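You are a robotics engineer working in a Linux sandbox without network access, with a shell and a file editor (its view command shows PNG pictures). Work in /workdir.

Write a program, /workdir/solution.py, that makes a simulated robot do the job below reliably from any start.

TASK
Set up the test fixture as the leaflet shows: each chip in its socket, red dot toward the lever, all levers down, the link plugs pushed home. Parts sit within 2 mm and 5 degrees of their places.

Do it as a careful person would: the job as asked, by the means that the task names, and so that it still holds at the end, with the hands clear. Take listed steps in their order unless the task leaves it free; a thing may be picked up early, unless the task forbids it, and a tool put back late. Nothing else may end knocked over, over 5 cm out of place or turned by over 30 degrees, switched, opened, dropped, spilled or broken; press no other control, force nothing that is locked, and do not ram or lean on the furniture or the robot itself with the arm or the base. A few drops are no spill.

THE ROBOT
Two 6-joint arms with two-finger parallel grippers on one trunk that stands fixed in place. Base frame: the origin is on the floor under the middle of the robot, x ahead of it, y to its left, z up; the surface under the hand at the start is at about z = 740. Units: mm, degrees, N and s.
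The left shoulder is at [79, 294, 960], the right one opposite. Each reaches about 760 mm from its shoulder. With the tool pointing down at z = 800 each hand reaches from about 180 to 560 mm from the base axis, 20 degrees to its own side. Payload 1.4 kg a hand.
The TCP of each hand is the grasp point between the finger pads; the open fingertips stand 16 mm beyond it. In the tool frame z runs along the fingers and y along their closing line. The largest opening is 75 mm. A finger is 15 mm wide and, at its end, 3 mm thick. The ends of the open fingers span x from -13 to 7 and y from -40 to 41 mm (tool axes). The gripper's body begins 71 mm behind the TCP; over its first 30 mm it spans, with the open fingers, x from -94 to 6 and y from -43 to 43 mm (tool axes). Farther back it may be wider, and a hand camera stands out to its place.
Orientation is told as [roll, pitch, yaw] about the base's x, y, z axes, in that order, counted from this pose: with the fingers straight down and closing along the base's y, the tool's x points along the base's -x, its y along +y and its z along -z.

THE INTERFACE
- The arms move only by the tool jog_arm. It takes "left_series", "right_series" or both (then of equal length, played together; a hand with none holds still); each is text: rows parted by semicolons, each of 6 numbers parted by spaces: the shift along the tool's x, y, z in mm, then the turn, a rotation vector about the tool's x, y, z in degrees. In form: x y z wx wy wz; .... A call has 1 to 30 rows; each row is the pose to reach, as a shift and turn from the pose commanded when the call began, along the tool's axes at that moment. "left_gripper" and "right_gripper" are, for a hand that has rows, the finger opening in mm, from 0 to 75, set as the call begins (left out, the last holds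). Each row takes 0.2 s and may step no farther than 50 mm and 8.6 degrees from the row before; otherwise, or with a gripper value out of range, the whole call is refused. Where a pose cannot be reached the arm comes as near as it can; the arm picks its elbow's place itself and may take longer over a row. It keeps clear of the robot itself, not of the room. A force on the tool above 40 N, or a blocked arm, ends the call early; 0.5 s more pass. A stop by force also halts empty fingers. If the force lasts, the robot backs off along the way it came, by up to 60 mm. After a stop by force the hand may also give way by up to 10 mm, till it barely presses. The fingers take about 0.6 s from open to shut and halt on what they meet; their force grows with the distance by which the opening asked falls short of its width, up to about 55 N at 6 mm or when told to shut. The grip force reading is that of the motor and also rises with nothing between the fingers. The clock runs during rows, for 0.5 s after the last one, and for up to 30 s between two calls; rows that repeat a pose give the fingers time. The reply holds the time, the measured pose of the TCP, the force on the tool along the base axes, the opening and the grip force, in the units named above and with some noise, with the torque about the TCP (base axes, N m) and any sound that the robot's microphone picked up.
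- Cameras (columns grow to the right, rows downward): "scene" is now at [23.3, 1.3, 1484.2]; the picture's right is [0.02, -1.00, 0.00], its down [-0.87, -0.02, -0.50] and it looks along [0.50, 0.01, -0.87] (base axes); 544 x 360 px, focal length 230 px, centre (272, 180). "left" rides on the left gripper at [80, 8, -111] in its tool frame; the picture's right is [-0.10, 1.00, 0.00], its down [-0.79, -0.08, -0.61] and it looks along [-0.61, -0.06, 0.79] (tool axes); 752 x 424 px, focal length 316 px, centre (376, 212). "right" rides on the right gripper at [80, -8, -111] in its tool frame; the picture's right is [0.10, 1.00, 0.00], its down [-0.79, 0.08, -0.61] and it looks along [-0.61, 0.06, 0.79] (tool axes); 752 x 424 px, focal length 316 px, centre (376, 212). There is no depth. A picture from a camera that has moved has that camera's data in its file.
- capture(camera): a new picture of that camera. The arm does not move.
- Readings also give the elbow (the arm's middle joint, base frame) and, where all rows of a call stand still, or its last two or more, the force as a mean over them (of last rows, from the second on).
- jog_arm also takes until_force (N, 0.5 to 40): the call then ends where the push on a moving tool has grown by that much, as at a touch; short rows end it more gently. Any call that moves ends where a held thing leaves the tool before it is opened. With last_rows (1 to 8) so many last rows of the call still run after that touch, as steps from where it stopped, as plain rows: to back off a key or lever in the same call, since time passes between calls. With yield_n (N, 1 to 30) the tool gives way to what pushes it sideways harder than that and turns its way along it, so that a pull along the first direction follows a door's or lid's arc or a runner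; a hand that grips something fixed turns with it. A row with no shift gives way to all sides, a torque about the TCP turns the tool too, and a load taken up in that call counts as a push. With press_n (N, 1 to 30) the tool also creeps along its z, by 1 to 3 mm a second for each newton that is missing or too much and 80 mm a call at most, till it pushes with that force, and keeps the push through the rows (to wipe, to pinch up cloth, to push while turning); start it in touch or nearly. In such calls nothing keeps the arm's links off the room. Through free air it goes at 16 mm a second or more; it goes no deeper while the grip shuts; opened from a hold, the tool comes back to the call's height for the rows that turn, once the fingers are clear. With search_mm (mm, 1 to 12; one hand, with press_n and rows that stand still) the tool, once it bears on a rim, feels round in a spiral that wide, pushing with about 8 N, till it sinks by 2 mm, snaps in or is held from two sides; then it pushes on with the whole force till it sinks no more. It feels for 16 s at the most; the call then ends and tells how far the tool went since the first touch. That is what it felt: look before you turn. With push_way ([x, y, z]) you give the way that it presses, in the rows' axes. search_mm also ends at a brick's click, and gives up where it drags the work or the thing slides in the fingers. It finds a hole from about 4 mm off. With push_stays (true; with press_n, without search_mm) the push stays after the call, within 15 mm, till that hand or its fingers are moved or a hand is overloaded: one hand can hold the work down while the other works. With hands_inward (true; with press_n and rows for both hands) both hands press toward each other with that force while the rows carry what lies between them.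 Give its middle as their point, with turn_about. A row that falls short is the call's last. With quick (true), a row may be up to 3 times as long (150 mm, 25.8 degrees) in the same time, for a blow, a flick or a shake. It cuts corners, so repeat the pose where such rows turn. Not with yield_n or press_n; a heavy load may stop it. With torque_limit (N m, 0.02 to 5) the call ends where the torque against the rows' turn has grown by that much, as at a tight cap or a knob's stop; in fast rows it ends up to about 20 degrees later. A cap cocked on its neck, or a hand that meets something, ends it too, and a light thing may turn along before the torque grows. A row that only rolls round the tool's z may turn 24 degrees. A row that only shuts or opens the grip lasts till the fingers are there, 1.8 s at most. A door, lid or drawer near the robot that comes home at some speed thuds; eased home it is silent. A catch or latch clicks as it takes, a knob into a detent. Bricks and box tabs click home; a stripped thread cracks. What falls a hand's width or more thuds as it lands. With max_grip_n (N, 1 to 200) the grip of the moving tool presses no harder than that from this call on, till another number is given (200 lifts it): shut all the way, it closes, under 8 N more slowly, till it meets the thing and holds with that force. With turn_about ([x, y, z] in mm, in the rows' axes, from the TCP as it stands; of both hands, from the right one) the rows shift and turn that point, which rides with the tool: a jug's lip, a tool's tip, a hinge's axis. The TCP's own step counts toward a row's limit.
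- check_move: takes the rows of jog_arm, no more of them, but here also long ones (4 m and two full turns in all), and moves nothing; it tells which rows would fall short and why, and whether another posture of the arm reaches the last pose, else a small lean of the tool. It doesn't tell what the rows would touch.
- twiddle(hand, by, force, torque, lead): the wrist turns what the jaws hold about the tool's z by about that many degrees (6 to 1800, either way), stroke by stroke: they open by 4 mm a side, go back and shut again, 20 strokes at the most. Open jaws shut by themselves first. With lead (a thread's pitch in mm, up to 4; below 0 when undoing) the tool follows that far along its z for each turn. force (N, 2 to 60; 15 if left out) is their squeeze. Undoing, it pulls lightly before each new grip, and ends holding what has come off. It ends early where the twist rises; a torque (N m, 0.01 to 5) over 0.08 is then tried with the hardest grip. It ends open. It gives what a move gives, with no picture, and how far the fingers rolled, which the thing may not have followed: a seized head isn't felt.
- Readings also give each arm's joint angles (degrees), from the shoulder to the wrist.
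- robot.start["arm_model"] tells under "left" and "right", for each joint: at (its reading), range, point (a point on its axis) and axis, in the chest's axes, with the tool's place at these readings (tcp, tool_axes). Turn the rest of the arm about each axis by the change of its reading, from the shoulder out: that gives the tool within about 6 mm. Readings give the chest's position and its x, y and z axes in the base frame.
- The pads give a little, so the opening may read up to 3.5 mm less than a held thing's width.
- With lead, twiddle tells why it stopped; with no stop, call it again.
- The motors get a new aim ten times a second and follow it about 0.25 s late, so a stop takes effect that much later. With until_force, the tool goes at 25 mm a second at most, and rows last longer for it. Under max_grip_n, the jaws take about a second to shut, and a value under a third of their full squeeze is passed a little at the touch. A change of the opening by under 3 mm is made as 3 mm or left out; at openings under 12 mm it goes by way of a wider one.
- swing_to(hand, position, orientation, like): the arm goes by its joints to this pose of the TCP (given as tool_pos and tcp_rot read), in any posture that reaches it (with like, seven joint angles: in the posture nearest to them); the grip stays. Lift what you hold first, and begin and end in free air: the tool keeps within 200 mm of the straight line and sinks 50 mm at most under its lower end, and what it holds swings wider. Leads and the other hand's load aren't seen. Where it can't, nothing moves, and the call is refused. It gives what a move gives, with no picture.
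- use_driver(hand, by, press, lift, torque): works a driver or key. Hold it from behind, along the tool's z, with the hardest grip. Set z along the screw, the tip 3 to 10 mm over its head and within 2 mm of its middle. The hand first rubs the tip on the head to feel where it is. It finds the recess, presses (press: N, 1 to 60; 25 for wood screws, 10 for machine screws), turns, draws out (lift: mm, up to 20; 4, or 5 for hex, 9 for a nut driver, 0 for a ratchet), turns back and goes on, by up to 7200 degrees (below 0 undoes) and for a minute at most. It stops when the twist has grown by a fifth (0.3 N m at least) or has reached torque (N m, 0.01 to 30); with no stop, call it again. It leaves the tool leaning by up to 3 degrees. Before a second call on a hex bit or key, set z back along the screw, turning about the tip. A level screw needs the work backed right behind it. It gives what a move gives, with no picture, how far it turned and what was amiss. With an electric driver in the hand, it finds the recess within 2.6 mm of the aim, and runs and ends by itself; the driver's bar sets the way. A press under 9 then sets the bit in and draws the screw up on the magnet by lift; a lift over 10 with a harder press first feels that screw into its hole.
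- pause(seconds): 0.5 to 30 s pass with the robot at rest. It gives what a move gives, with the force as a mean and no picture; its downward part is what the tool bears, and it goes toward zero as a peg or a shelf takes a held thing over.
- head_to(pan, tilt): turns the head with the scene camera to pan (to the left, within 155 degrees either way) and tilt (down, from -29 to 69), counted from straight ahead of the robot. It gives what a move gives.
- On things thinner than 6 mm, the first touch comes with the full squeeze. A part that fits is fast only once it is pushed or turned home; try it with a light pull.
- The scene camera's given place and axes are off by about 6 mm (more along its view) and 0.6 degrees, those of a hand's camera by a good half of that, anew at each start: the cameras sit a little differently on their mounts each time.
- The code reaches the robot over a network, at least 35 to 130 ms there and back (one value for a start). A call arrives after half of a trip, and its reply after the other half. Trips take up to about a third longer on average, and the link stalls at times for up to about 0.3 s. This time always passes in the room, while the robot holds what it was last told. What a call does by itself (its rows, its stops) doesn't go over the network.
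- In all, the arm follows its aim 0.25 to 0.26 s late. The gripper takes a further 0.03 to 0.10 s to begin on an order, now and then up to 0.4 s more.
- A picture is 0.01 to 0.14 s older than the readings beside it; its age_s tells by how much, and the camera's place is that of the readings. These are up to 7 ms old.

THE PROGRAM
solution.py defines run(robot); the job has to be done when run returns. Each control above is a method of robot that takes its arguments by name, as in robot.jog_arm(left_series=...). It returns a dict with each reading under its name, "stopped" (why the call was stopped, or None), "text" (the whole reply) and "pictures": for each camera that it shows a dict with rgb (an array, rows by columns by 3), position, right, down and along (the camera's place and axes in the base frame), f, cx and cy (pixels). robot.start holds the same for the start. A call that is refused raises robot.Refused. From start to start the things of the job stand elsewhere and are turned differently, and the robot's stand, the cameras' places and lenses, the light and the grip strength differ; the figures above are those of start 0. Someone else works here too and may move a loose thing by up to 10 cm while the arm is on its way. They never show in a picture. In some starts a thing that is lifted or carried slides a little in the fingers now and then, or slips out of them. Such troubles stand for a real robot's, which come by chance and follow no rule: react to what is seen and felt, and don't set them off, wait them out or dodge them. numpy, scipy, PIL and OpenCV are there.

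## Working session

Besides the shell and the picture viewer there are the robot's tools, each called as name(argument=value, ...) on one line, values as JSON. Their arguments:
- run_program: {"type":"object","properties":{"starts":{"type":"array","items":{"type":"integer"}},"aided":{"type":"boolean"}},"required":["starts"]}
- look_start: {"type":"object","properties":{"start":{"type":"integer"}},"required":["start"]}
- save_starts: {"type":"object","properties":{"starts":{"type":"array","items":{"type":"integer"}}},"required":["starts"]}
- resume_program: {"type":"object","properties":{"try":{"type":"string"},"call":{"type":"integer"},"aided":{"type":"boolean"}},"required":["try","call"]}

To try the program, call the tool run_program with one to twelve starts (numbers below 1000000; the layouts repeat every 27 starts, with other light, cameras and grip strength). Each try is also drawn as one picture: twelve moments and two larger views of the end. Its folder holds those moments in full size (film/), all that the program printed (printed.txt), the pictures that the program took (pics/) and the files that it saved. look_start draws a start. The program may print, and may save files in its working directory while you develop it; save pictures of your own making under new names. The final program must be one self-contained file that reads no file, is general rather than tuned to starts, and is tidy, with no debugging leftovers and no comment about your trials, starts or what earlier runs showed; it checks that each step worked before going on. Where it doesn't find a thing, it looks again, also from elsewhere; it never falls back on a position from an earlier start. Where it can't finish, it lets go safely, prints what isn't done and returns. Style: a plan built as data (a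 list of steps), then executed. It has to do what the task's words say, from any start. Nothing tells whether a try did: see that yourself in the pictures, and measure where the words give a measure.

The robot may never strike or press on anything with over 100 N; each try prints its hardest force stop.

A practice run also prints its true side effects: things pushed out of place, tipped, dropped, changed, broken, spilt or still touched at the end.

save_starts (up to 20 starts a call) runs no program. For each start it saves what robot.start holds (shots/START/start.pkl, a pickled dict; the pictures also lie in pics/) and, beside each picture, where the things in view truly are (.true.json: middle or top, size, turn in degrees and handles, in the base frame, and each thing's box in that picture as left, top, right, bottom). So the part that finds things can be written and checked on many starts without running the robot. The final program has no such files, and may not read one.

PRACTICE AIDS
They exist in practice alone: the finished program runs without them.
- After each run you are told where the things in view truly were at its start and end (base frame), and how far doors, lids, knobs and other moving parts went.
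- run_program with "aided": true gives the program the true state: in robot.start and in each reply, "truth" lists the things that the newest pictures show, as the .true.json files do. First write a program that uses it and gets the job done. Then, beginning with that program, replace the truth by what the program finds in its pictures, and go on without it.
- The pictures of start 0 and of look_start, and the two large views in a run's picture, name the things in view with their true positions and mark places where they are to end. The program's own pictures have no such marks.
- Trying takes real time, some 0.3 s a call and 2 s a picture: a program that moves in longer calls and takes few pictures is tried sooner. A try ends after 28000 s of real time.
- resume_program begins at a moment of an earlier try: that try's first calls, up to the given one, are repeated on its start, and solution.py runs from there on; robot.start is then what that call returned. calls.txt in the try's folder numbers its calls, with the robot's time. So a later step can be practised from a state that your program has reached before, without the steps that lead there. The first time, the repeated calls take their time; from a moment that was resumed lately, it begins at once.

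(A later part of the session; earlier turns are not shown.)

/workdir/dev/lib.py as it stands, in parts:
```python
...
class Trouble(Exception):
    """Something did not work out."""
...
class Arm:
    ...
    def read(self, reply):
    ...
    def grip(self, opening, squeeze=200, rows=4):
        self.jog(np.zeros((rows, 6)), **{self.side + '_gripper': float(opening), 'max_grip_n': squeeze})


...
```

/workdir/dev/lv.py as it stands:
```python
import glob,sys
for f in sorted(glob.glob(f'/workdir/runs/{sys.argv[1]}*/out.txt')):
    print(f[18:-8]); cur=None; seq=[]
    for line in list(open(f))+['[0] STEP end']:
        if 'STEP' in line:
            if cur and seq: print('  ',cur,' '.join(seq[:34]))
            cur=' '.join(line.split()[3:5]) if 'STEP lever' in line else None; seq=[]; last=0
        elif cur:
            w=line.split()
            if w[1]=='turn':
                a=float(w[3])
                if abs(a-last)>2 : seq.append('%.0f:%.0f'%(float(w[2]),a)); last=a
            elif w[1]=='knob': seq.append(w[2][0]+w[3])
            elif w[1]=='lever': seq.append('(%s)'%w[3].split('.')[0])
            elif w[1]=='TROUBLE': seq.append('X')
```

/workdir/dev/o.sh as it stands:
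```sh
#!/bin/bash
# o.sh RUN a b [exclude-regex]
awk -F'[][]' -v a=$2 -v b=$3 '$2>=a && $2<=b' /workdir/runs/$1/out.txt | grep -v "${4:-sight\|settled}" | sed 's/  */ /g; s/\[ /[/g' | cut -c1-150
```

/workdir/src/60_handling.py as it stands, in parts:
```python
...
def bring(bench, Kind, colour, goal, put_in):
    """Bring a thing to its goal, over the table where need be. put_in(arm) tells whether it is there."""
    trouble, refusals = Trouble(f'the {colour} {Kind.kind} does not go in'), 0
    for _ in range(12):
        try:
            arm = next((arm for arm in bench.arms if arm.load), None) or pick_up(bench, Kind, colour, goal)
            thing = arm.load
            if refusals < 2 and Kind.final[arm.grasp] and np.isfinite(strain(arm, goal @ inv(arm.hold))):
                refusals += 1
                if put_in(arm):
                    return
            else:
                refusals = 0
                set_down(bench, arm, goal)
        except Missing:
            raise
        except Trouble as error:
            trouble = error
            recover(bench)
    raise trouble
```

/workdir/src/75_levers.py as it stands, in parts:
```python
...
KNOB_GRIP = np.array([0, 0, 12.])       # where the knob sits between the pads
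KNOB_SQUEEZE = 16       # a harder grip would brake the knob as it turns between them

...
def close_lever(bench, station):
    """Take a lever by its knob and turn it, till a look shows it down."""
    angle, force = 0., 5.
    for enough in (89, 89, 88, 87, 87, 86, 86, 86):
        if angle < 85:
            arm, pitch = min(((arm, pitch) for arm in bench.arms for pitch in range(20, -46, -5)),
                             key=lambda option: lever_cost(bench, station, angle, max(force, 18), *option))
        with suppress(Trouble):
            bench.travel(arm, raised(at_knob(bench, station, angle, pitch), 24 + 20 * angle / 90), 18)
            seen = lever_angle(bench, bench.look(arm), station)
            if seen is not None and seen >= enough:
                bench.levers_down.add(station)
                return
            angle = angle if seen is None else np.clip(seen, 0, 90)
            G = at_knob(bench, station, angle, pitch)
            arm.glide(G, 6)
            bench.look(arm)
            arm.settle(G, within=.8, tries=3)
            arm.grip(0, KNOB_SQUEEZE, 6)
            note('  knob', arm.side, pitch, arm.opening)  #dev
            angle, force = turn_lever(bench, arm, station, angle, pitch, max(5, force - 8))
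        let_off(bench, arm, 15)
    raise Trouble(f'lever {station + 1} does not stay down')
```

```bash
cd /workdir; cp -r src /tmp/src_run028; python3 dev/lv.py 028 | cut -c1-200; grep -c TROUBLE runs/028_*/out.txt; grep TROUBLE runs/028_*/out.txt | cut -c1-200
```

```text
start133
   1 down (0) l20 15:6 15:12 15:22 15:33 15:47 15:58 15:65 15:74 15:82 15:91 15:95 (88) l20 7:88 (88)
   2 down (0) l5 15:5 15:10 15:21 15:36 15:47 15:59 15:66 15:73 15:78 15:85 15:89 15:94 (90)
   3 down (0) l-15 15:6 15:13 15:22 15:31 15:42 15:52 15:61 15:69 15:79 15:86 15:92 15:95 (91)
   4 down (0) l-15 9:2 11:11 11:22 11:35 11:44 11:53 11:61 11:70 11:78 11:85 11:92 (91)
   5 down (0) l-15 15:2 17:8 17:17 17:24 17:34 17:46 17:53 17:63 17:75 17:79 17:86 17:92 17:95 (91)
   6 down (0) l-15 11:8 11:17 11:30 11:43 11:54 11:63 11:72 11:83 11:92 11:94 (91)
start81
   1 down (0) r-25 5:3 13:5 15:23 15:48 15:82 15:96 (91)
   2 down (0) r-15 11:3 13:19 13:50 13:81 13:97 (91)
   3 down (0) r-15 13:5 13:12 13:21 13:38 13:58 13:81 13:91 13:95 (91)
   4 down (0) r-15 5:2 17:16 17:37 17:61 17:80 17:94 17:97 (91)
   5 down (0) r-15 13:4 15:26 15:53 15:80 15:96 (91)
   6 down (0) r-15 13:12 13:33 13:58 13:80 13:92 13:94 (91)
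start83
   1 down (0) r-15 5:3 11:16 11:41 11:68 11:85 11:95 (91)
   2 down (0) r-15 11:21 11:51 11:84 11:96 (91)
   3 down (0) r-15 11:2 13:17 13:44 13:72 13:88 13:94 (91)
   4 down (0) r-15 5:2 15:22 15:51 15:79 15:96 (91)
   5 down (0) r-15 9:11 9:29 9:51 9:72 9:81 9:87 9:90 11:95 (91)
   6 down (0) r-15 9:6 9:12 9:28 9:50 9:69 9:82 9:86 9:90 11:94 (91)
start84
   1 down (0) r-25 15:8 15:19 15:34 15:58 15:87 15:96 (91)
   2 down (0) r-15 7:2 9:17 9:42 9:65 9:85 9:90 (91)
   3 down (0) r-15 11:9 11:20 11:44 11:75 11:95 (91)
   4 down (0) r-15 5:4 9:9 9:22 9:38 9:58 9:74 9:83 9:86 11:96 (91)
   5 down (0) r-15 11:2 13:18 13:45 13:76 13:94 (91)
   6 down (0) r-15 13:7 13:21 13:42 13:66 13:84 13:93 13:96 (91)
start85
   1 down (0) r-25 5:4 13:19 13:39 13:67 13:88 13:98 (90)
   2 down (0) r-15 15:9 15:20 15:38 15:58 15:80 15:91 (91)
   3 down (0) r-15 5:-3 17:10 17:29 17:55 17:80 17:95 (91)
   4 down (0) r-15 15:10 15:28 15:51 15:74 15:91 15:96 (91)
   5 down (0) r-15 5:-3 11:4 11:8 13:29 13:59 13:85 13:94 (91)
   6 down (0) r-15 11:7 11:18 11:36 11:56 11:75 11:86 11:92 11:95 (90)
start86
   1 down (0) r-25 11:2 13:16 13:37 13:67 13:93 13:96 (87) r-25 5:91 9:93 (90)
   2 down (0) r-15 13:7 13:15 13:29 13:49 13:76 13:93 (91)
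   3 down (0) r-15 5:3 15:11 15:22 15:41 15:62 15:78 15:91 15:94 (90)
   4 down (0) r-15 15:8 15:19 15:40 15:67 15:84 15:96 (90)
   5 down (0) r-15 11:5 11:12 11:25 11:45 11:68 11:85 11:90 11:95 (90)
   6 down (0) r-15 15:4 15:10 15:18 15:32 15:52 15:73 15:86 15:94 (91)
start88
   1 down (0) l-15 11:5 11:11 11:21 11:40 11:66 11:83 11:93 11:95 (90)
   2 down (0) l-15 11:4 13:24 13:61 13:89 13:96 (91)
   3 down (0) l-15 5:4 9:6 11:26 11:58 11:86 11:94 (91)
   4 down (0) l-15 5:4 11:7 13:26 13:54 13:83 13:96 (91)
   5 down (0) r-15 15:14 15:37 15:67 15:84 15:96 (91)
   6 down (0) r-15 15:7 15:18 15:36 15:56 15:75 15:86 15:96 (91)
start89
   1 down (0) l-15 13:3 15:18 15:42 15:70 15:88 15:95 (91)
   2 down (0) l-15 9:2 15:16 15:42 15:67 15:86 15:94 (91)
   3 down (0) l-15 15:9 15:28 15:55 15:81 15:96 (91)
   4 down (0) l-15 5:4 13:7 15:24 15:55 15:80 15:97 (91)
   5 down (0) l-20 5:3 15:5 17:25 17:54 17:82 17:95 (91)
   6 down (0) r-15 5:4 15:18 15:38 15:59 15:76 15:89 15:96 (90)
start90
   1 down (0) r-25 11:4 13:15 13:33 13:59 13:82 13:96 (86) r-25 (86) r-25 5:90 (87)
   2 down (0) r-15 13:5 15:28 15:64 15:93 15:96 (91)
   3 down (0) r-15 5:4 7:6 9:22 9:49 9:76 9:96 (90)
   4 down (0) r-15 9:2 11:10 11:25 11:46 11:70 11:85 11:93 11:96 (90)
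   5 down (0) r-15 7:2 13:10 13:23 13:48 13:69 13:85 13:96 (87) r-15 5:89 (87) r-15 5:87 (88)
   6 down (0) r-15 9:5 11:25 11:55 11:79 11:93 11:96 (91)
start91
   1 down (0) l-15 13:11 13:29 13:52 13:75 13:90 13:95 (91)
   2 down (0) l-15 15:16 15:42 15:70 15:92 (91)
   3 down (0) l-15 15:9 15:18 15:34 15:60 15:82 15:94 (91)
   4 down (0) l-15 13:6 13:14 13:28 13:45 13:71 13:89 13:98 (91)
   5 down (0) r-15 17:10 17:23 17:45 17:70 17:87 17:95 (91)
   6 down (0) r-15 9:2 13:19 13:41 13:71 13:85 13:91 13:96 (91)
start92
   1 down (0) r-15 9:3 11:16 11:44 11:71 11:94 (91)
   2 down (0) r-15 13:7 13:18 13:34 13:54 13:80 13:95 (91)
   3 down (0) r-15 15:6 15:11 15:22 15:38 15:56 15:75 15:86 15:96 (91)
   4 down (0) r-15 5:3 11:19 11:46 11:73 11:89 11:95 (91)
   5 down (0) r-15 15:18 15:47 15:73 15:92 15:95 (91)
   6 down (0) r-15 5:-3 13:13 13:35 13:61 13:83 13:95 (91)
start94
   1 down (0) r-15 5:6 15:19 15:42 15:71 15:93 15:98 (91)
   2 down (0) r-15 5:2 13:13 13:32 13:62 13:82 13:94 13:96 (91)
   3 down (0) r-15 13:3 15:13 15:33 15:63 15:83 15:96 (91)
   4 down (0) r-15 5:2 9:7 11:28 11:61 11:86 11:95 (91)
   5 down (0) r-15 9:2 11:18 11:48 11:78 11:94 (91)
   6 down (0) r-15 5:3 15:5 17:20 17:46 17:74 17:90 17:96 (91)
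runs/028_start133/out.txt:10
runs/028_start81/out.txt:12
runs/028_start83/out.txt:11
runs/028_start84/out.txt:10
runs/028_start85/out.txt:10
runs/028_start86/out.txt:10
runs/028_start88/out.txt:10
runs/028_start89/out.txt:10
runs/028_start90/out.txt:10
runs/028_start91/out.txt:10
runs/028_start92/out.txt:11
runs/028_start94/out.txt:10
runs/028_start133/out.txt:[52] TROUBLE the white chip does not go in
runs/028_start133/out.txt:[90] TROUBLE the purple chip does not go in
runs/028_start133/out.txt:[114] TROUBLE the grey chip does not go in
runs/028_start133/out.txt:[144] TROUBLE the purple chip does not go in
runs/028_start133/out.txt:[193] TROUBLE the white chip does not go in
runs/028_start133/out.txt:[243] TROUBLE the grey chip does not go in
runs/028_start133/out.txt:[557] TROUBLE the blue plug does not go in
runs/028_start133/out.txt:[623] TROUBLE the yellow plug does not go in
runs/028_start133/out.txt:[684] TROUBLE the white plug does not go in
runs/028_start133/out.txt:[750] TROUBLE the red plug does not go in
runs/028_start81/out.txt:[31] TROUBLE the white chip does not go in
runs/028_start81/out.txt:[60] TROUBLE the purple chip does not go in
runs/028_start81/out.txt:[102] TROUBLE the grey chip does not go in
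runs/028_start81/out.txt:[133] TROUBLE the purple chip does not go in
runs/028_start81/out.txt:[180] TROUBLE the white chip does not go in
runs/028_start81/out.txt:[229] TROUBLE the grey chip does not go in
runs/028_start81/out.txt:[497] TROUBLE the white plug does not go in
runs/028_start81/out.txt:[557] TROUBLE the blue plug does not go in
runs/028_start81/out.txt:[594] TROUBLE the right arm was stopped: stopped in row 28 (right hand): the held thing left the tool; the commanded pose is now the measured one
runs/028_start81/out.txt:[597] TROUBLE the blue plug is not in the hand
runs/028_start81/out.txt:[663] TROUBLE the red plug does not go in
runs/028_start81/out.txt:[723] TROUBLE the yellow plug does not go in
runs/028_start83/out.txt:[46] TROUBLE the white chip does not go in
runs/028_start83/out.txt:[122] TROUBLE the purple chip does not go in
runs/028_start83/out.txt:[150] TROUBLE the grey chip does not go in
runs/028_start83/out.txt:[203] TROUBLE the purple chip does not go in
runs/028_start83/out.txt:[231] TROUBLE the purple chip is not where it was
runs/028_start83/out.txt:[263] TROUBLE the white chip does not go in
runs/028_start83/out.txt:[320] TROUBLE the grey chip does not go in
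runs/028_start83/out.txt:[605] TROUBLE the blue plug does not go in
runs/028_start83/out.txt:[668] TROUBLE the yellow plug does not go in
runs/028_start83/out.txt:[726] TROUBLE the white plug does not go in
runs/028_start83/out.txt:[782] TROUBLE the red plug does not go in
runs/028_start84/out.txt:[31] TROUBLE the white chip does not go in
runs/028_start84/out.txt:[90] TROUBLE the purple chip does not go in
runs/028_start84/out.txt:[126] TROUBLE the grey chip does not go in
runs/028_start84/out.txt:[178] TROUBLE the purple chip does not go in
runs/028_start84/out.txt:[228] TROUBLE the white chip does not go in
runs/028_start84/out.txt:[278] TROUBLE the grey chip does not go in
runs/028_start84/out.txt:[540] TROUBLE the white plug does not go in
runs/028_start84/out.txt:[601] TROUBLE the yellow plug does not go in
runs/028_start84/out.txt:[662] TROUBLE the blue plug does not go in
runs/028_start84/out.txt:[717] TROUBLE the red plug does not go in
runs/028_start85/out.txt:[54] TROUBLE the white chip does not go in
runs/028_start85/out.txt:[90] TROUBLE the purple chip does not go in
runs/028_start85/out.txt:[116] TROUBLE the grey chip does not go in
runs/028_start85/out.txt:[148] TROUBLE the purple chip does not go in
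runs/028_start85/out.txt:[196] TROUBLE the white chip does not go in
runs/028_start85/out.txt:[249] TROUBLE the grey chip does not go in
runs/028_start85/out.txt:[513] TROUBLE the yellow plug does not go in
runs/028_start85/out.txt:[575] TROUBLE the blue plug does not go in
runs/028_start85/out.txt:[634] TROUBLE the white plug does not go in
runs/028_start85/out.txt:[696] TROUBLE the red plug does not go in
runs/028_start86/out.txt:[32] TROUBLE the white chip does not go in
runs/028_start86/out.txt:[64] TROUBLE the purple chip does not go in
runs/028_start86/out.txt:[100] TROUBLE the grey chip does not go in
runs/028_start86/out.txt:[126] TROUBLE the purple chip does not go in
runs/028_start86/out.txt:[180] TROUBLE the white chip does not go in
runs/028_start86/out.txt:[236] TROUBLE the grey chip does not go in
runs/028_start86/out.txt:[541] TROUBLE the yellow plug does not go in
runs/028_start86/out.txt:[602] TROUBLE the blue plug does not go in
runs/028_start86/out.txt:[665] TROUBLE the white plug does not go in
runs/028_start86/out.txt:[748] TROUBLE the red plug does not go in
runs/028_start88/out.txt:[31] TROUBLE the white chip does not go in
runs/028_start88/out.txt:[63] TROUBLE the purple chip does not go in
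runs/028_start88/out.txt:[113] TROUBLE the grey chip does not go in
runs/028_start88/out.txt:[138] TROUBLE the purple chip does not go in
runs/028_start88/out.txt:[171] TROUBLE the white chip does not go in
runs/028_start88/out.txt:[221] TROUBLE the grey chip does not go in
runs/028_start88/out.txt:[484] TROUBLE the blue plug does not go in
runs/028_start88/out.txt:[569] TROUBLE the white plug does not go in
runs/028_start88/out.txt:[624] TROUBLE the yellow plug does not go in
runs/028_start88/out.txt:[684] TROUBLE the red plug does not go in
runs/028_start89/out.txt:[34] TROUBLE the white chip does not go in
runs/028_start89/out.txt:[67] TROUBLE the purple chip does not go in
runs/028_start89/out.txt:[92] TROUBLE the grey chip does not go in
runs/028_start89/out.txt:[118] TROUBLE the purple chip does not go in
runs/028_start89/out.txt:[211] TROUBLE the white chip does not go in
runs/028_start89/out.txt:[265] TROUBLE the grey chip does not go in
runs/028_start89/out.txt:[511] TROUBLE the red plug does not go in
runs/028_start89/out.txt:[572] TROUBLE the white plug does not go in
runs/028_start89/out.txt:[635] TROUBLE the blue plug does not go in
runs/028_start89/out.txt:[693] TROUBLE the yellow plug does not go in
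runs/028_start90/out.txt:[33] TROUBLE the white chip does not go in
runs/028_start90/out.txt:[98] TROUBLE the purple chip does not go in
runs/028_start90/out.txt:[124] TROUBLE the grey chip does not go in
runs/028_start90/out.txt:[193] TROUBLE the purple chip does not go in
runs/028_start90/out.txt:[252] TROUBLE the white chip does not go in
runs/028_start90/out.txt:[318] TROUBLE the grey chip does not go in
runs/028_start90/out.txt:[644] TROUBLE the white plug does not go in
runs/028_start90/out.txt:[702] TROUBLE the red plug does not go in
runs/028_start90/out.txt:[763] TROUBLE the blue plug does not go in
runs/028_start90/out.txt:[825] TROUBLE the yellow plug does not go in
runs/028_start91/out.txt:[35] TROUBLE the white chip does not go in
runs/028_start91/out.txt:[65] TROUBLE the purple chip does not go in
runs/028_start91/out.txt:[90] TROUBLE the grey chip does not go in
runs/028_start91/out.txt:[135] TROUBLE the purple chip does not go in
runs/028_start91/out.txt:[210] TROUBLE the white chip does not go in
runs/028_start91/out.txt:[268] TROUBLE the grey chip does not go in
runs/028_start91/out.txt:[528] TROUBLE the blue plug does not go in
runs/028_start91/out.txt:[595] TROUBLE the red plug does not go in
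runs/028_start91/out.txt:[655] TROUBLE the white plug does not go in
runs/028_start91/out.txt:[712] TROUBLE the yellow plug does not go in
runs/028_start92/out.txt:[34] TROUBLE the white chip does not go in
runs/028_start92/out.txt:[85] TROUBLE the purple chip does not go in
runs/028_start92/out.txt:[142] TROUBLE the grey chip does not go in
runs/028_start92/out.txt:[215] TROUBLE the purple chip does not go in
runs/028_start92/out.txt:[264] TROUBLE the white chip does not go in
runs/028_start92/out.txt:[290] TROUBLE the white chip is not where it was
runs/028_start92/out.txt:[318] TROUBLE the grey chip does not go in
runs/028_start92/out.txt:[579] TROUBLE the white plug does not go in
runs/028_start92/out.txt:[639] TROUBLE the yellow plug does not go in
runs/028_start92/out.txt:[698] TROUBLE the blue plug does not go in
runs/028_start92/out.txt:[755] TROUBLE the red plug does not go in
runs/028_start94/out.txt:[34] TROUBLE the white chip does not go in
runs/028_start94/out.txt:[91] TROUBLE the purple chip does not go in
runs/028_start94/out.txt:[120] TROUBLE the grey chip does not go in
runs/028_start94/out.txt:[151] TROUBLE the purple chip does not go in
runs/028_start94/out.txt:[198] TROUBLE the white chip does not go in
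runs/028_start94/out.txt:[250] TROUBLE the grey chip does not go in
runs/028_start94/out.txt:[499] TROUBLE the blue plug does not go in
runs/028_start94/out.txt:[575] TROUBLE the white plug does not go in
runs/028_start94/out.txt:[630] TROUBLE the yellow plug does not go in
runs/028_start94/out.txt:[686] TROUBLE the red plug does not go in
```

```bash
cd /workdir && awk '/STEP lever 1/{f=1} /STEP lever 2/{f=0} f' runs/028_start90/out.txt | grep -v "sight" | cut -c1-160;  awk '/STEP lever 5/{f=1} /STEP lever 6/{f=0} f' runs/028_start90/out.txt | grep -v "sight" | cut -c1-160
```

```text
[382] STEP lever 1 down
[384]   lever 0 0.0 0.93 0.22
[389]   settled 3 [-0.42 -0.82  0.09 -0.2   0.12  0.03]
[390]   knob right -25 6.2
[392]   turn 5 1.97 [-0.68 -0.1  19.83] [ 2.9 -0.7 -0.8] True
[394]   turn 7 1.98 [-0.68 -0.1  19.78] [6.7 0.3 0.2] True
[396]   turn 9 1.95 [-0.67 -0.11 19.74] [10.4  2.7  0. ] True
[398]   turn 11 3.82 [-1.32 -0.08 19.83] [12.6  3.3  0. ] True
[400]   turn 13 15.48 [-5.39 -0.1  19.47] [13.6  2.6 -0.2] True
[402]   turn 13 32.85 [-11.45  -0.11  17.74] [ 8.6 -1.1  0.1] True
[404]   turn 13 59.45 [-19.94  -0.13  11.77] [12.7  2.2  3.9] True
[406]   turn 13 82.35 [-24.93  -0.14   3.35] [10.2  2.2  9.2] True
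[408]   turn 13 95.82 [-25.98  -0.16  -2.65] [ 7.4  2.1 12.9] True
[410]   turn 13 95.79 [-26.07  -0.2   -2.64] [ 2.5  0.5 15.3] True
[412]   turn 13 95.88 [-25.96  -0.19  -2.67] [ 4.2  1.  13.6] True
[417]   lever 0 86.0 0.73 0.2
[422]   settled 3 [-0.2   0.46  1.69 -0.26 -0.03  0.29]
[423]   knob right -25 6.5
[425]   turn 5 94.02 [-24.17  -0.14  -1.7 ] [-0.8 -2.7  4.9] True
[427]   turn 5 94.12 [-24.07  -0.15  -1.74] [4.7 3.9 4.5] True
[429]   turn 5 94.22 [-24.05  -0.17  -1.77] [-1.8 -2.5  3.6] True
[434]   lever 0 86.0 0.72 0.23
[439]   settled 3 [ 0.41  1.35  2.31  0.12 -0.14  0.12]
[440]   knob right -25 6.2
[442]   turn 5 89.94 [-23.24  -0.15   0.02] [1.6 2.2 4.8] True
[444]   turn 7 89.95 [-23.25  -0.13   0.02] [ 2.2 -0.1  7.8] True
[446]   turn 9 90.2 [-23.22  -0.12  -0.08] [2.6 1.  9.7] True
[451]   lever 0 87.0 0.72 0.29
[545] STEP lever 5 down
[547]   lever 4 0.0 0.9 0.27
[549]   settled 0 [-0.51 -0.45  0.06 -0.08  0.05 -0.03]
[550]   knob right -15 6.2
[552]   turn 5 1.91 [-0.7  -0.02 20.8 ] [ 4.1  0.9 -1.1] True
[554]   turn 7 2.01 [-0.73 -0.03 20.79] [ 5.3 -1.  -0.9] True
[556]   turn 9 2.14 [-0.78 -0.   20.8 ] [6.4 0.  0.1] True
[558]   turn 11 2.33 [-0.85  0.   20.81] [10.5 -0.4  0.5] True
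[560]   turn 13 9.56 [-3.49 -0.   20.73] [11.8  0.7  0.3] True
[562]   turn 13 23.48 [-8.62 -0.02 19.85] [13.   0.8  0.6] True
[564]   turn 13 48.45 [-17.5    0.02  15.51] [13.4  2.2  1.9] True
[566]   turn 13 69.08 [-23.63  -0.01   9.03] [ 9.9 -0.8  6.2] True
[568]   turn 13 84.55 [-26.7    0.04   2.54] [ 6.9 -0.2  7.9] True
[570]   turn 13 95.99 [-27.67  -0.04  -2.9 ] [ 4.  -0.4 11.7] True
[572]   turn 13 96.12 [-27.64  -0.02  -2.96] [ 1.6 -0.9 13.7] True
[574]   turn 13 96.16 [-27.63  -0.05  -2.98] [ 0.9 -0.5 12.9] True
[579]   lever 4 87.0 0.78 0.19
[584]   settled 3 [ 0.79  0.82  1.04 -0.09 -0.13 -0.1 ]
[585]   knob right -15 6.5
[587]   turn 5 89.34 [-23.23  -0.07   0.27] [-0.9 -0.4  4.1] True
[589]   turn 7 89.42 [-23.26  -0.05   0.24] [2.2 0.9 8. ] True
[591]   turn 9 89.52 [-23.27  -0.05   0.2 ] [2.7 0.9 8. ] True
[596]   lever 4 87.0 0.76 0.23
[601]   settled 3 [0.63 0.1  0.29 0.09 0.17 0.08]
[602]   knob right -15 6.2
[604]   turn 5 87.06 [-22.74  -0.05   1.17] [1.5 1.4 4.3] True
[606]   turn 7 87.14 [-22.72  -0.04   1.13] [ 1.  -0.4  6.1] True
[608]   turn 9 87.28 [-22.71   0.     1.08] [1.9 0.4 8.8] True
[613]   lever 4 88.0 0.83 0.27
```

```bash
cd /workdir && dev/o.sh 028_start83 203 240 | cut -c1-130; echo; dev/o.sh 028_start92 264 296 | cut -c1-130; echo; dev/o.sh 028_start81 586 612 | cut -c1-130
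```

```text
[203] seated 0.91 151 [0.19 -0.13 0.15 2.84 -0.63 -0.11] [np.True_, np.True_]
[203] STEP purple chip in socket 4
[203] TROUBLE the purple chip does not go in
[203] route purple 7.37 left 10 [473.01 157.24 758.05] -163.0
[207] again 0.92 76 [1.19 1.65 0.07 -0. 0.02 -0.05] [472.36 155.31 759.07] False
[209] again 1.0 83 [0.05 0.4 0.01 -0. 0.01 -0.03] [472.43 154.91 759.01] False
[215] gripped 15.1 9
[217] hold 1.0 47 [-0.3 -0.05 0. -0.04 -0.16 -0.05] 15.1 pad [-0.11 -0.05 1.94] 10.01
[217] stage 6.97 [360. 0. 748.] 90.0
[220] hold 1.0 48 [0.05 -0.06 -0. -0.04 -0.25 -0.07] 15.2 pad [-0.15 -0.06 1.97] 9.76
[220] taken 0
[225] again 0.93 77 [-1.1 1.18 0.12 0. 0.02 0.34] [358.82 -1.1 748.12] True
[225] route purple 1.2 right 3 [358.82 -1.1 748.12] 90.34
[231] again 0.0 0 [0. 0. 0. 0. 0. 0.] [358.82 -1.1 748. ] False
[231] again 0.0 0 [0. 0. 0. -0. 0. 0.] [358.82 -1.1 748. ] False
[231] again 0.0 0 [0. 0. 0. 0. 0. 0.] [358.82 -1.1 748. ] False
[231] TROUBLE the purple chip is not where it was
[235] chip purple 1.0 83 [381.92 -59.14 749.53] 91.14
[235] route purple 1.18 right 3 [381.92 -59.14 749.53] 91.14
[237] again 0.95 79 [-0.34 -0.68 0.08 0. 0.06 -0.03] [382.6 -59.47 748.08] False
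[239] again 0.98 81 [-0.28 0.05 0.16 0. 0.07 -0.24] [382.56 -59.75 748.16] False

[264] seated 0.98 163 [-0.08 -0.06 0.11 2.33 -0.19 -0.22] [np.True_, np.True_]
[264] STEP white chip in socket 5
[264] TROUBLE the white chip does not go in
[264] route white 8.61 left 5 [612.77 157.07 757.44] -2.18
[268] again 1.0 83 [-0.85 -1.92 -0.93 0.02 -0.06 0.25] [611.85 155.18 758.07] False
[270] again 1.0 83 [-0.43 -0.46 -1.17 0.01 -0.05 -0.16] [611.4 154.73 757.83] False
[276] gripped 15.4 9
[278] hold 1.0 44 [-1.07 -0.12 0. -0.04 -0.32 -0.03] 15.4 pad [-2.34 0.12 1.36] 27.6
[278] stage 7.23 [380. 120. 748.] 45.0
[280] hold 1.0 45 [-0.03 -0.11 0. -0.09 0.03 -0.05] 15.4 pad [-2.36 0.11 1.33] 27.63
[280] taken 0
[285] again 1.0 83 [-0.97 3.39 -0.65 0. -0.04 -1.3 ] [376.92 121.72 747.35] False
[285] route white 1.42 right 4 [376.92 121.72 747.35] 43.7
[290] again 0.0 0 [0. 0. 0. 0. 0. 0.] [376.92 121.72 748. ] False
[290] again 0.0 0 [0. 0. 0. -0. 0. 0.] [376.92 121.72 748. ] False
[290] again 0.0 0 [0. 0. 0. 0. 0. 0.] [376.92 121.72 748. ] False
[290] TROUBLE the white chip is not where it was
[294] chip white 1.0 76 [325.16 93.5 748.68] 44.32
[294] route white 1.51 right 3 [325.16 93.5 748.68] 44.32
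[296] again 1.0 83 [-0.22 -1.9 -0. -0. -0.04 -0.05] [326.32 91.98 748. ] True

[586] again 0.82 56 [0.23 1.01 -0.25 0. -0. 0.1 ] [400.01 -438.73 746.25] False
[588] again 0.79 54 [-0.71 0.22 -0.06 0. -0. -0.06] [400.57 -438.24 746.44] False
[591] gripped 29.0 16
[593] hold 0.77 40 [-0.34 -0.11 0. 0.01 -0. -0.15] 29.0 pad [-2.23 0.11 17.66] 60.06
[594] TROUBLE the right arm was stopped: stopped in row 28 (right hand): the held thing left the tool; the commanded pose is now t
[597] TROUBLE the blue plug is not in the hand
[601] plug blue 0.87 61 [558.7 -307.66 745.37] -4.57
[603] plug blue 0.38 27 [560.37 -309.61 746.35] -7.11
[605] plug blue 0.79 55 [558.88 -307.54 744.75] -4.36
[605] route blue 11.17 right 210 [558.88 -307.54 744.75] -4.36
[607] again 0.67 51 [-0.41 0.68 -0.27 -0.02 -0.04 0.55] [558.52 -306.83 746.23] True
[607] again 0.67 51 [-0.41 0.68 -0.27 -0.02 -0.04 0.57] [558.52 -306.82 746.23] True
[607] again 0.72 55 [-0.22 1.27 -0.39 0.12 -1.8 0.22] [558.76 -306.26 746.11] True
[609] again 0.67 49 [-0.51 1.98 -0.21 0.01 -0.02 0.54] [558.39 -304.25 746.29] False
[609] again 0.67 49 [-0.51 1.97 -0.21 0.01 -0.02 0.52] [558.39 -304.25 746.29] False
[609] again 0.7 53 [-0.3 1.8 -0.6 -4.42 -1.79 -0.14] [558.58 -304.43 745.9 ] False
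[611] again 0.55 39 [0.02 1.34 -0.59 -0.03 -0.05 0.29] [558.7 -303.1 745.91] False
[611] again 0.55 39 [0.02 1.35 -0.6 -0.03 -0.05 0.29] [558.7 -303.09 745.9 ] False
[611] again 0.62 45 [0.22 1.68 -0.51 1.03 -3.22 -0.21] [558.92 -302.77 745.99] False
```

```bash
cd /workdir && python3 - <<'E'
p='src/75_levers.py'; s=open(p).read()
s=s.replace("KNOB_SQUEEZE = 16       #","KNOB_SQUEEZE = 20       #")
s=s.replace('''            arm.grip(0, KNOB_SQUEEZE, 6)
''','''            arm.grip(0, KNOB_SQUEEZE if angle < 78 else 200, 6)
''').replace("pitch, max(5, force - 8))","pitch, max(5, force - 2))")
open(p,'w').write(s)
p='src/60_handling.py'; s=open(p).read()
s=s.replace("trouble, refusals = Trouble(f'the {colour} {Kind.kind} does not go in'), 0","trouble, refusals = None, 0").replace("    raise trouble\n","    raise trouble or Trouble(f'the {colour} {Kind.kind} does not go in')\n")
open(p,'w').write(s)
E
cat src/35_shapes.py src/37_things.py
```

```text
# ---------------------------------------------------------------- shapes
# Fixture frame: the middle of the board's top, x from the levers to the jacks, y along the row.

BOARD = 773.6
STATIONS = 125. - 50 * np.arange(6)
SOCKET_X, SOCKET_TOP, JACK_X, WALL_X, WALL_Y = -25.6, 11., 55., 85., 160.
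PADS = {0: (1, 0, .2), 2: (1, .6, .3), 3: (.3, .1, 1), 5: (1, .6, 1)}
BASE = (-WALL_X, -WALL_Y, TABLE - BOARD), (WALL_X, WALL_Y, 0)       # a box: its low and its high corner
SOCKETS = [((-60.5, y - 11, 0), (4.2, y + 11, SOCKET_TOP - .3)) for y in STATIONS]
BRIGHTER, DARKER = (1, 1, 1), (-1, -1, -1)


def board_features():
    rows = []
    for k, y in enumerate(STATIONS):
        if k in PADS:
            rows.append(rectangle(JACK_X, y, 0, 11.3, 20.2, PADS[k], 3, 2))
        rows += [circle(JACK_X, y + side * 9.5, .4, 2.3, DARKER) for side in (-1, 1)]
        rows.append(rectangle(-71, y + 4.5, 0, 5.2, 6.8, (1, .4, 1), 3, 1.5))
        rows.append(rectangle(-28.15, y, SOCKET_TOP, 32.7, 11.3, BRIGHTER, 4, 2))
    return np.vstack(rows)


BOARD_FEATURES = board_features()


def fixture_shape(eye, boxes=SOCKETS):
    """boxes: what stands on the board."""
    faces_eye = eye[1] < -156, eye[0] > 81, eye[1] > 156, eye[0] < -81
    outline = np.vstack([BOARD_FEATURES] + [rectangle(0, 0, -1.6 * shown, 81, 156, (-.5, 0, -1) if k == 1 else (-1, -.5, -1), 5, 12, [k])
                                            for k, shown in enumerate(faces_eye)])
    return outline[~behind(eye, outline[:, :3], boxes)]


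# Tool frame; y counts from the finger's pad.
FINGER_EDGE = np.array([(-43.47, 1.9, -26.79), (-28.33, .89, -9.8), (-17.98, .18, 1.57), (-5.29, .12, 15.36), (5.01, .18, 15.59),
                        (5.98, 2.54, 15.39), (5.85, 7.48, -11.72), (6.01, 14.59, -29.02), (5.96, 21.96, -46.45)])
FINGER_SLICES = ((15.6, -5.3, 2.6), (-11.7, -30, 7.5), (-38, -60, 18), (-47, -95, 23), (-63, -95, 23))     # z, rear x, thickness
BODY = box((-94, -44, -125), (7, 44, -62))
CAMERA = box((-12.5, -12.5, -25), (12.5, 12.5, 0))


def finger_outline(opening):
    rows = []
    for side in (1, -1):
        corners = (FINGER_EDGE + [0, opening / 2, 0]) * [1, side, 1]
        corners = corners[::-side]
        rows += [edge(a, b, DARKER, 2.5, .15 * norm(b - a)) for a, b in zip(corners, corners[1:])]
    return np.vstack(rows)


def gripper_parts(opening):
    """Convex parts of the fingers and the gripper's body."""
    return [np.array([(x, side * (opening / 2 + y), z) for z, rear, thick in pair for x in (rear, 6) for y in (0, thick)])
            for pair in zip(FINGER_SLICES, FINGER_SLICES[1:]) for side in (1, -1)] + [BODY]


# Chip frame: the middle of its top, the red dot toward -x.
CHIP_LENGTH, CHIP_WIDTH, CHIP_HEIGHT, DOT_X = 50.7, 15.4, 8., -18.7
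CHIP_LOOKS = {'white': ((1, .5, .5), (0, -.3, -1), (0, -1, -1)),      # colour change at the rim, the lid and the dot
              'purple': ((1, -.3, .3), (.5, 1, -.2), (1, 0, -.7)),
              'grey': ((1, .1, .1), (1, 1, 1), (1, -.5, -.5))}


def chip_shape(colour):
    rim, lid, dot = CHIP_LOOKS[colour]
    a, b = CHIP_LENGTH / 2, CHIP_WIDTH / 2
    top = np.vstack([rectangle(0, 0, 0, a, b, rim, 2.5, 1, (0, 2)), rectangle(0, 0, .35, 6.3, 5.8, lid, 2),
                     circle(DOT_X, 0, 0, 2.9, dot, 12)])

    def shape(eye):
        far, near = -2.8 * (eye[0] > a), -2.8 * (eye[0] < -a)
        return np.vstack([top, edge((a, -b, far), (a, b, far), rim, 1.5), edge((-a, b, near), (-a, 2, near), rim, 1.5),
                          edge((-a, -2, near), (-a, -b, near), rim, 1.5)])
    return shape


# Plug frame: the middle of the face with the pins, which point along -z and stand apart in y.
PLUG_THICK, PLUG_WIDE, PLUG_TALL, PIN_LENGTH, PIN_Y, ROUNDING = 13., 30., 26., 16., 9.5, 2.5
PLUG_LOOKS = {'red': (1, -.6, -.6), 'yellow': (1, .4, -1), 'blue': (-1, -.6, 1), 'white': (1, .6, .3)}


def plug_shape(colour):
    """The plug as rods along its rounded edges and its pins; each rod is listed in both directions."""
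    middle, half = np.array([0, 0, PLUG_TALL / 2]), np.array([PLUG_THICK, PLUG_WIDE, PLUG_TALL]) / 2
    corners = box(ROUNDING - half, half - ROUNDING)
    rims = np.vstack([edge(middle + a, middle + b, PLUG_LOOKS[colour], 2, .3) for a in corners for b in corners if (a != b).sum() == 1])
    pins = np.vstack([edge((0, y, z - 7), (0, y, -z - 7), (1, .5, .3), 2, .3) for y in (-PIN_Y, PIN_Y) for z in (6, -6)])
    pin_boxes = [((-2.5, y - 2.5, -PIN_LENGTH), (2.5, y + 2.5, 0)) for y in (-PIN_Y, PIN_Y)]

    def shape(eye):
        off_rims, off_pins = (np.pad(unit(np.cross(rows[:, 3:6], eye - rows[:, :3])), ((0, 0), (0, 6))) for rows in (rims, pins))
        outer = (off_rims[:, :3] * (rims[:, :3] - middle) > -1e-6).all(1)
        body, rods = (rims + ROUNDING * off_rims)[outer], pins + 1.8 * off_pins
        return np.vstack([body[~behind(eye, body[:, :3], pin_boxes)], rods[~behind(eye, rods[:, :3], [(middle - half, middle + half)])]])
    return shape

# ---------------------------------------------------------------- the loose parts
# Each kind lists its grasps as tool poses in its own frame, with a cost and a finger opening.

def patch(xs, ys, z=0.):
    return np.array([(x, y, z) for x in xs for y in ys], float)


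TIP = np.array([.5, 0, 15.6])       # the middle of the fingertips' ends
PAD = np.array([-1.5, 0, 9.5])      # the middle of what the pads touch of a plug


def pointing(pitch=0., yaw=0., lean=0.):
    """A tool orientation; a pitch below zero points the fingers ahead."""
    return spin(2, yaw) @ spin(0, lean) @ spin(1, pitch) @ DOWN


def slope(X):
    """Degrees by which a frame's z leans from the vertical."""
    return np.degrees(np.arccos(np.clip(X[2, 2], -1, 1)))


class Chip:
    kind, bounds, width = 'chip', ((-25.5, -8, -CHIP_HEIGHT), (25.5, 8, 0)), CHIP_WIDTH
    flat, levels = np.eye(4), (TABLE + CHIP_HEIGHT, TABLE + 19)     # on the table, on the chip rest
    stock, likely = {'white': 2, 'purple': 2, 'grey': 2}, (-55, 290, TABLE - BOARD)
    hover, squeeze, care, turn_doubt = 9, 10, .7, 3
    clutter, widest_grip, widest_on_board = 9, 19.5, 20.5       # wider fingers would straddle a socket
    grasps = np.array([shift(z=abs(pitch) / 22 - 4.3) @ pointing(pitch, yaw) @ shift(*-TIP)
                       for yaw in (0, 180) for pitch in (24, 12, 0, -10, -20, -28, -36)])
    grasp_costs, openings, final = np.tile([2.5, 1.5, .3, 0, .3, .9, 2.2], 2), np.full(14, 27), np.ones(14, bool)

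    def __init__(self, colour, X):
        self.colour, self.pose, self.shape = colour, X, chip_shape(colour)
        self.home = None

    @staticmethod
    def colour_at(view, X):
        body, lid, dot = (view.colour(carry(X, points)) for points in (
            patch((-12, -9, 10, 13, 16, 19, 22), (-4, 0, 4)), patch((-3, 0, 3), (-3, 0, 3)), patch((DOT_X - 1, DOT_X + 1), (-1, 1))))
        if body is None or lid is None or dot is None:
            return None
        if body[0] + body[2] > 2.17 * body[1]:
            return 'purple'
        gold = lid[0] / body[0] - lid[2] / body[2]
        return 'white' if (body[0] / dot[0] - .83) / .17 + (gold - .1) / .12 > 0 else 'grey'

    @staticmethod
    def spot(view, colours, height=TABLE + 15):
        """The chips of these colours that a view shows at about that height, found by their red dots."""
        r, g, b = np.moveaxis(view.plain, 2, 0)
        found = []
        for blob in blobs((r > 1.35 * g) & (r > 1.35 * b) & (r > 110) & (view.open > 0), 3):
            dot = view.on_level(blob, height)
            if not (1.5 < np.ptp(dot, axis=0).max() < 11 and norm(dot[0] - view.camera[:3, 3]) < 420):
                continue
            poses = shift(*dot.mean(0)) @ spin(2, np.arange(0, 360, 3.)) @ shift(-DOT_X)
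            scores = [match(view, chip_shape(colour)((0, 0, 1)), poses, 1.2) for colour in CHIP_LOOKS]
            colour, X = list(CHIP_LOOKS)[np.argmax(np.max(scores, 1))], poses[np.max(scores, 0).argmax()]
            for tilt in (1, 1, 12):
                fit = Fit([view], chip_shape(colour), X, (8, 8, 8, tilt, tilt, 4), reaches=(4, 3, 2, 2))
                before, colour, X = colour, Chip.colour_at(view, fit.pose), fit.pose
                if colour is None or colour == before and fit.share > .85:
                    break
            note('chip', colour, fit.share, fit.count, X[:3, 3], heading(X))  #dev
            if colour in colours and fit.share > .7 and fit.count > 55:
                found.append(Chip(colour, X))
        return found


LYING = shift(-PLUG_TALL / 2) @ spin(1, 90)         # a plug on its side, about its body's middle, pins toward -x


def plug_grasps():
    """Across the plug's width, also askew or, to gain reach, scantily; or along it with one finger between
    the pins. Only one is final: with any other the hand could not hold the plug upright over its jack."""
    rows = []
    for pitch in (30, 22, 12, 0, -12, -22, -30, -36, -41, -46):
        for yaw in (0, 14, -14, 28, -28, 90, 102, 78):
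            along = yaw > 45
            opening = {0: 41, 14: 45, 28: 48}.get(abs(yaw), 38)
            for flip in (0, 180) if pitch < -20 or not along else ():
                for lean, scant in ((0, 0), (12, 0), (-12, 0)) + ((0, 1), (8, 1), (-8, 1)) * (pitch < -20 and not along):
                    final = pitch == 30 and yaw == flip == lean == 0
                    G = (spin(2, yaw + flip) @ shift(4 * final - 6 * scant) @ pointing(pitch, 0, lean)
                         @ shift(*-(np.array([3, 0, 14]) if along else PAD)))
                    lowest = min(carry(G, patch((-5.3, 6), (5.5 - opening / 2, opening / 2 - 5.5), TIP[2])), key=lambda tip: tip[2])
                    G = raised(G, (.5 if lean else 2 + along) - PLUG_THICK / 2 - lowest[2])
                    cost = (.04 * abs(abs(yaw) - 90 * along) + 2.5 * (along + scant) + .15 * abs(lean) + (pitch / 40) ** 2
                            + 2 * bool(along and lean and lowest[0] < 0))
                    rows.append((inv(LYING) @ G, cost, opening, final))
    return map(np.array, zip(*rows))


class Plug:
    kind, bounds, width = 'plug', ((-6.5, -15, -PIN_LENGTH), (6.5, 15, PLUG_TALL)), PLUG_WIDE
    flat, levels = LYING, (TABLE + PLUG_THICK / 2,)
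    stock, likely = dict.fromkeys(PLUG_LOOKS, 1), (-40, -250, TABLE - BOARD)
    hover, squeeze, care, turn_doubt = 16, 40, 1.2, .5
    clutter, widest_grip, widest_on_board = 24, 45, 75
    grasps, grasp_costs, openings, final = plug_grasps()

    def __init__(self, colour, X):
        self.colour, self.pose, self.shape = colour, X, plug_shape(colour)
        self.home, self.inspected = None, False

    @staticmethod
    def masks(rgb):
        r, g, b = np.moveaxis(rgb, -1, 0)
        return {'red': (r > 1.5 * g) & (r > 1.5 * b) & (r > 70),
                'yellow': (r > 1.24 * b) & (g > 1.14 * b) & (r > g) & (r < 1.45 * g) & (r > 115),
                'blue': (b > 1.7 * r) & (b > 1.3 * g) & (b > 60),
                'white': (np.minimum(r, b) > .88 * np.maximum(r, b)) & (g < 1.12 * r) & (r > 140)}

    @staticmethod
    def spot(view, colours, height=TABLE + PLUG_THICK / 2):
        """The plugs of these colours that a view shows lying at about that height."""
        places = grid((400, 2), (400, 2)).reshape(401, 401, 2) + view.on_level(view.centre, height)[:2]
        places = np.dstack([places, np.full((401, 401), height + 1.5)])
        pixels = view.pixels(places)
        clear = (nearest(view.open, pixels) > 0) & (norm(places - view.camera[:3, 3], axis=2) < 420)
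        masks, found = Plug.masks(sample(view.plain, pixels)), []
        tries = grid((6, 3), (6, 3), (177, 6))
        for colour in colours:
            mask, shape, fits = (masks[colour] & clear).astype(np.float32), plug_shape(colour), []
            merit = cv2.blur(mask, (11, 11)) - 1.5 * cv2.blur(mask, (35, 35))
            for _ in range(4):
                v, u = np.unravel_index(merit.argmax(), merit.shape)
                if merit[v, u] < .25:
                    break
                cv2.circle(merit, (int(u), int(v)), 14, -1, -1)
                poses = shift(*places[v, u, :2], height) @ pose(tries * [1, 1, 0], tries * [0, 0, 1]) @ LYING
                scores = np.zeros(len(poses))
                for yaw in np.arange(-165, 180, 30):
                    some = abs(tries[:, 2] - yaw) <= 15
                    eye = (inv(level(*places[v, u], yaw) @ LYING) @ view.camera)[:3, 3]
                    scores[some] = match(view, shape(eye), poses[some], 1.5)
                for _ in range(3):
                    X = poses[scores.argmax()]
                    scores[abs(wrap(tries[:, 2] - tries[scores.argmax(), 2])) < 40] = -99
                    fit = Fit([view], shape, X, (6, 6, 3, 3, 3, 6), X @ inv(LYING), reaches=(5, 4, 3, 2))
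                    inner = view.colour(carry(fit.pose, patch((-3, 3), (-9, 0, 9), 13)))
                    if inner is not None and Plug.masks(inner)[colour]:
                        fits.append(fit)
            best = max(fits, key=lambda fit: fit.share * fit.count, default=None)
            if best: note('plug', colour, best.share, best.count, (best.pose @ inv(LYING))[:3, 3], heading(best.pose @ inv(LYING)))  #dev
            if best and best.convinces(.68, 40):
                found.append(Plug(colour, best.pose))
        return found


def lying(thing):
    """The thing's frame that is level while it lies flat."""
    return thing.pose @ inv(thing.flat)
```

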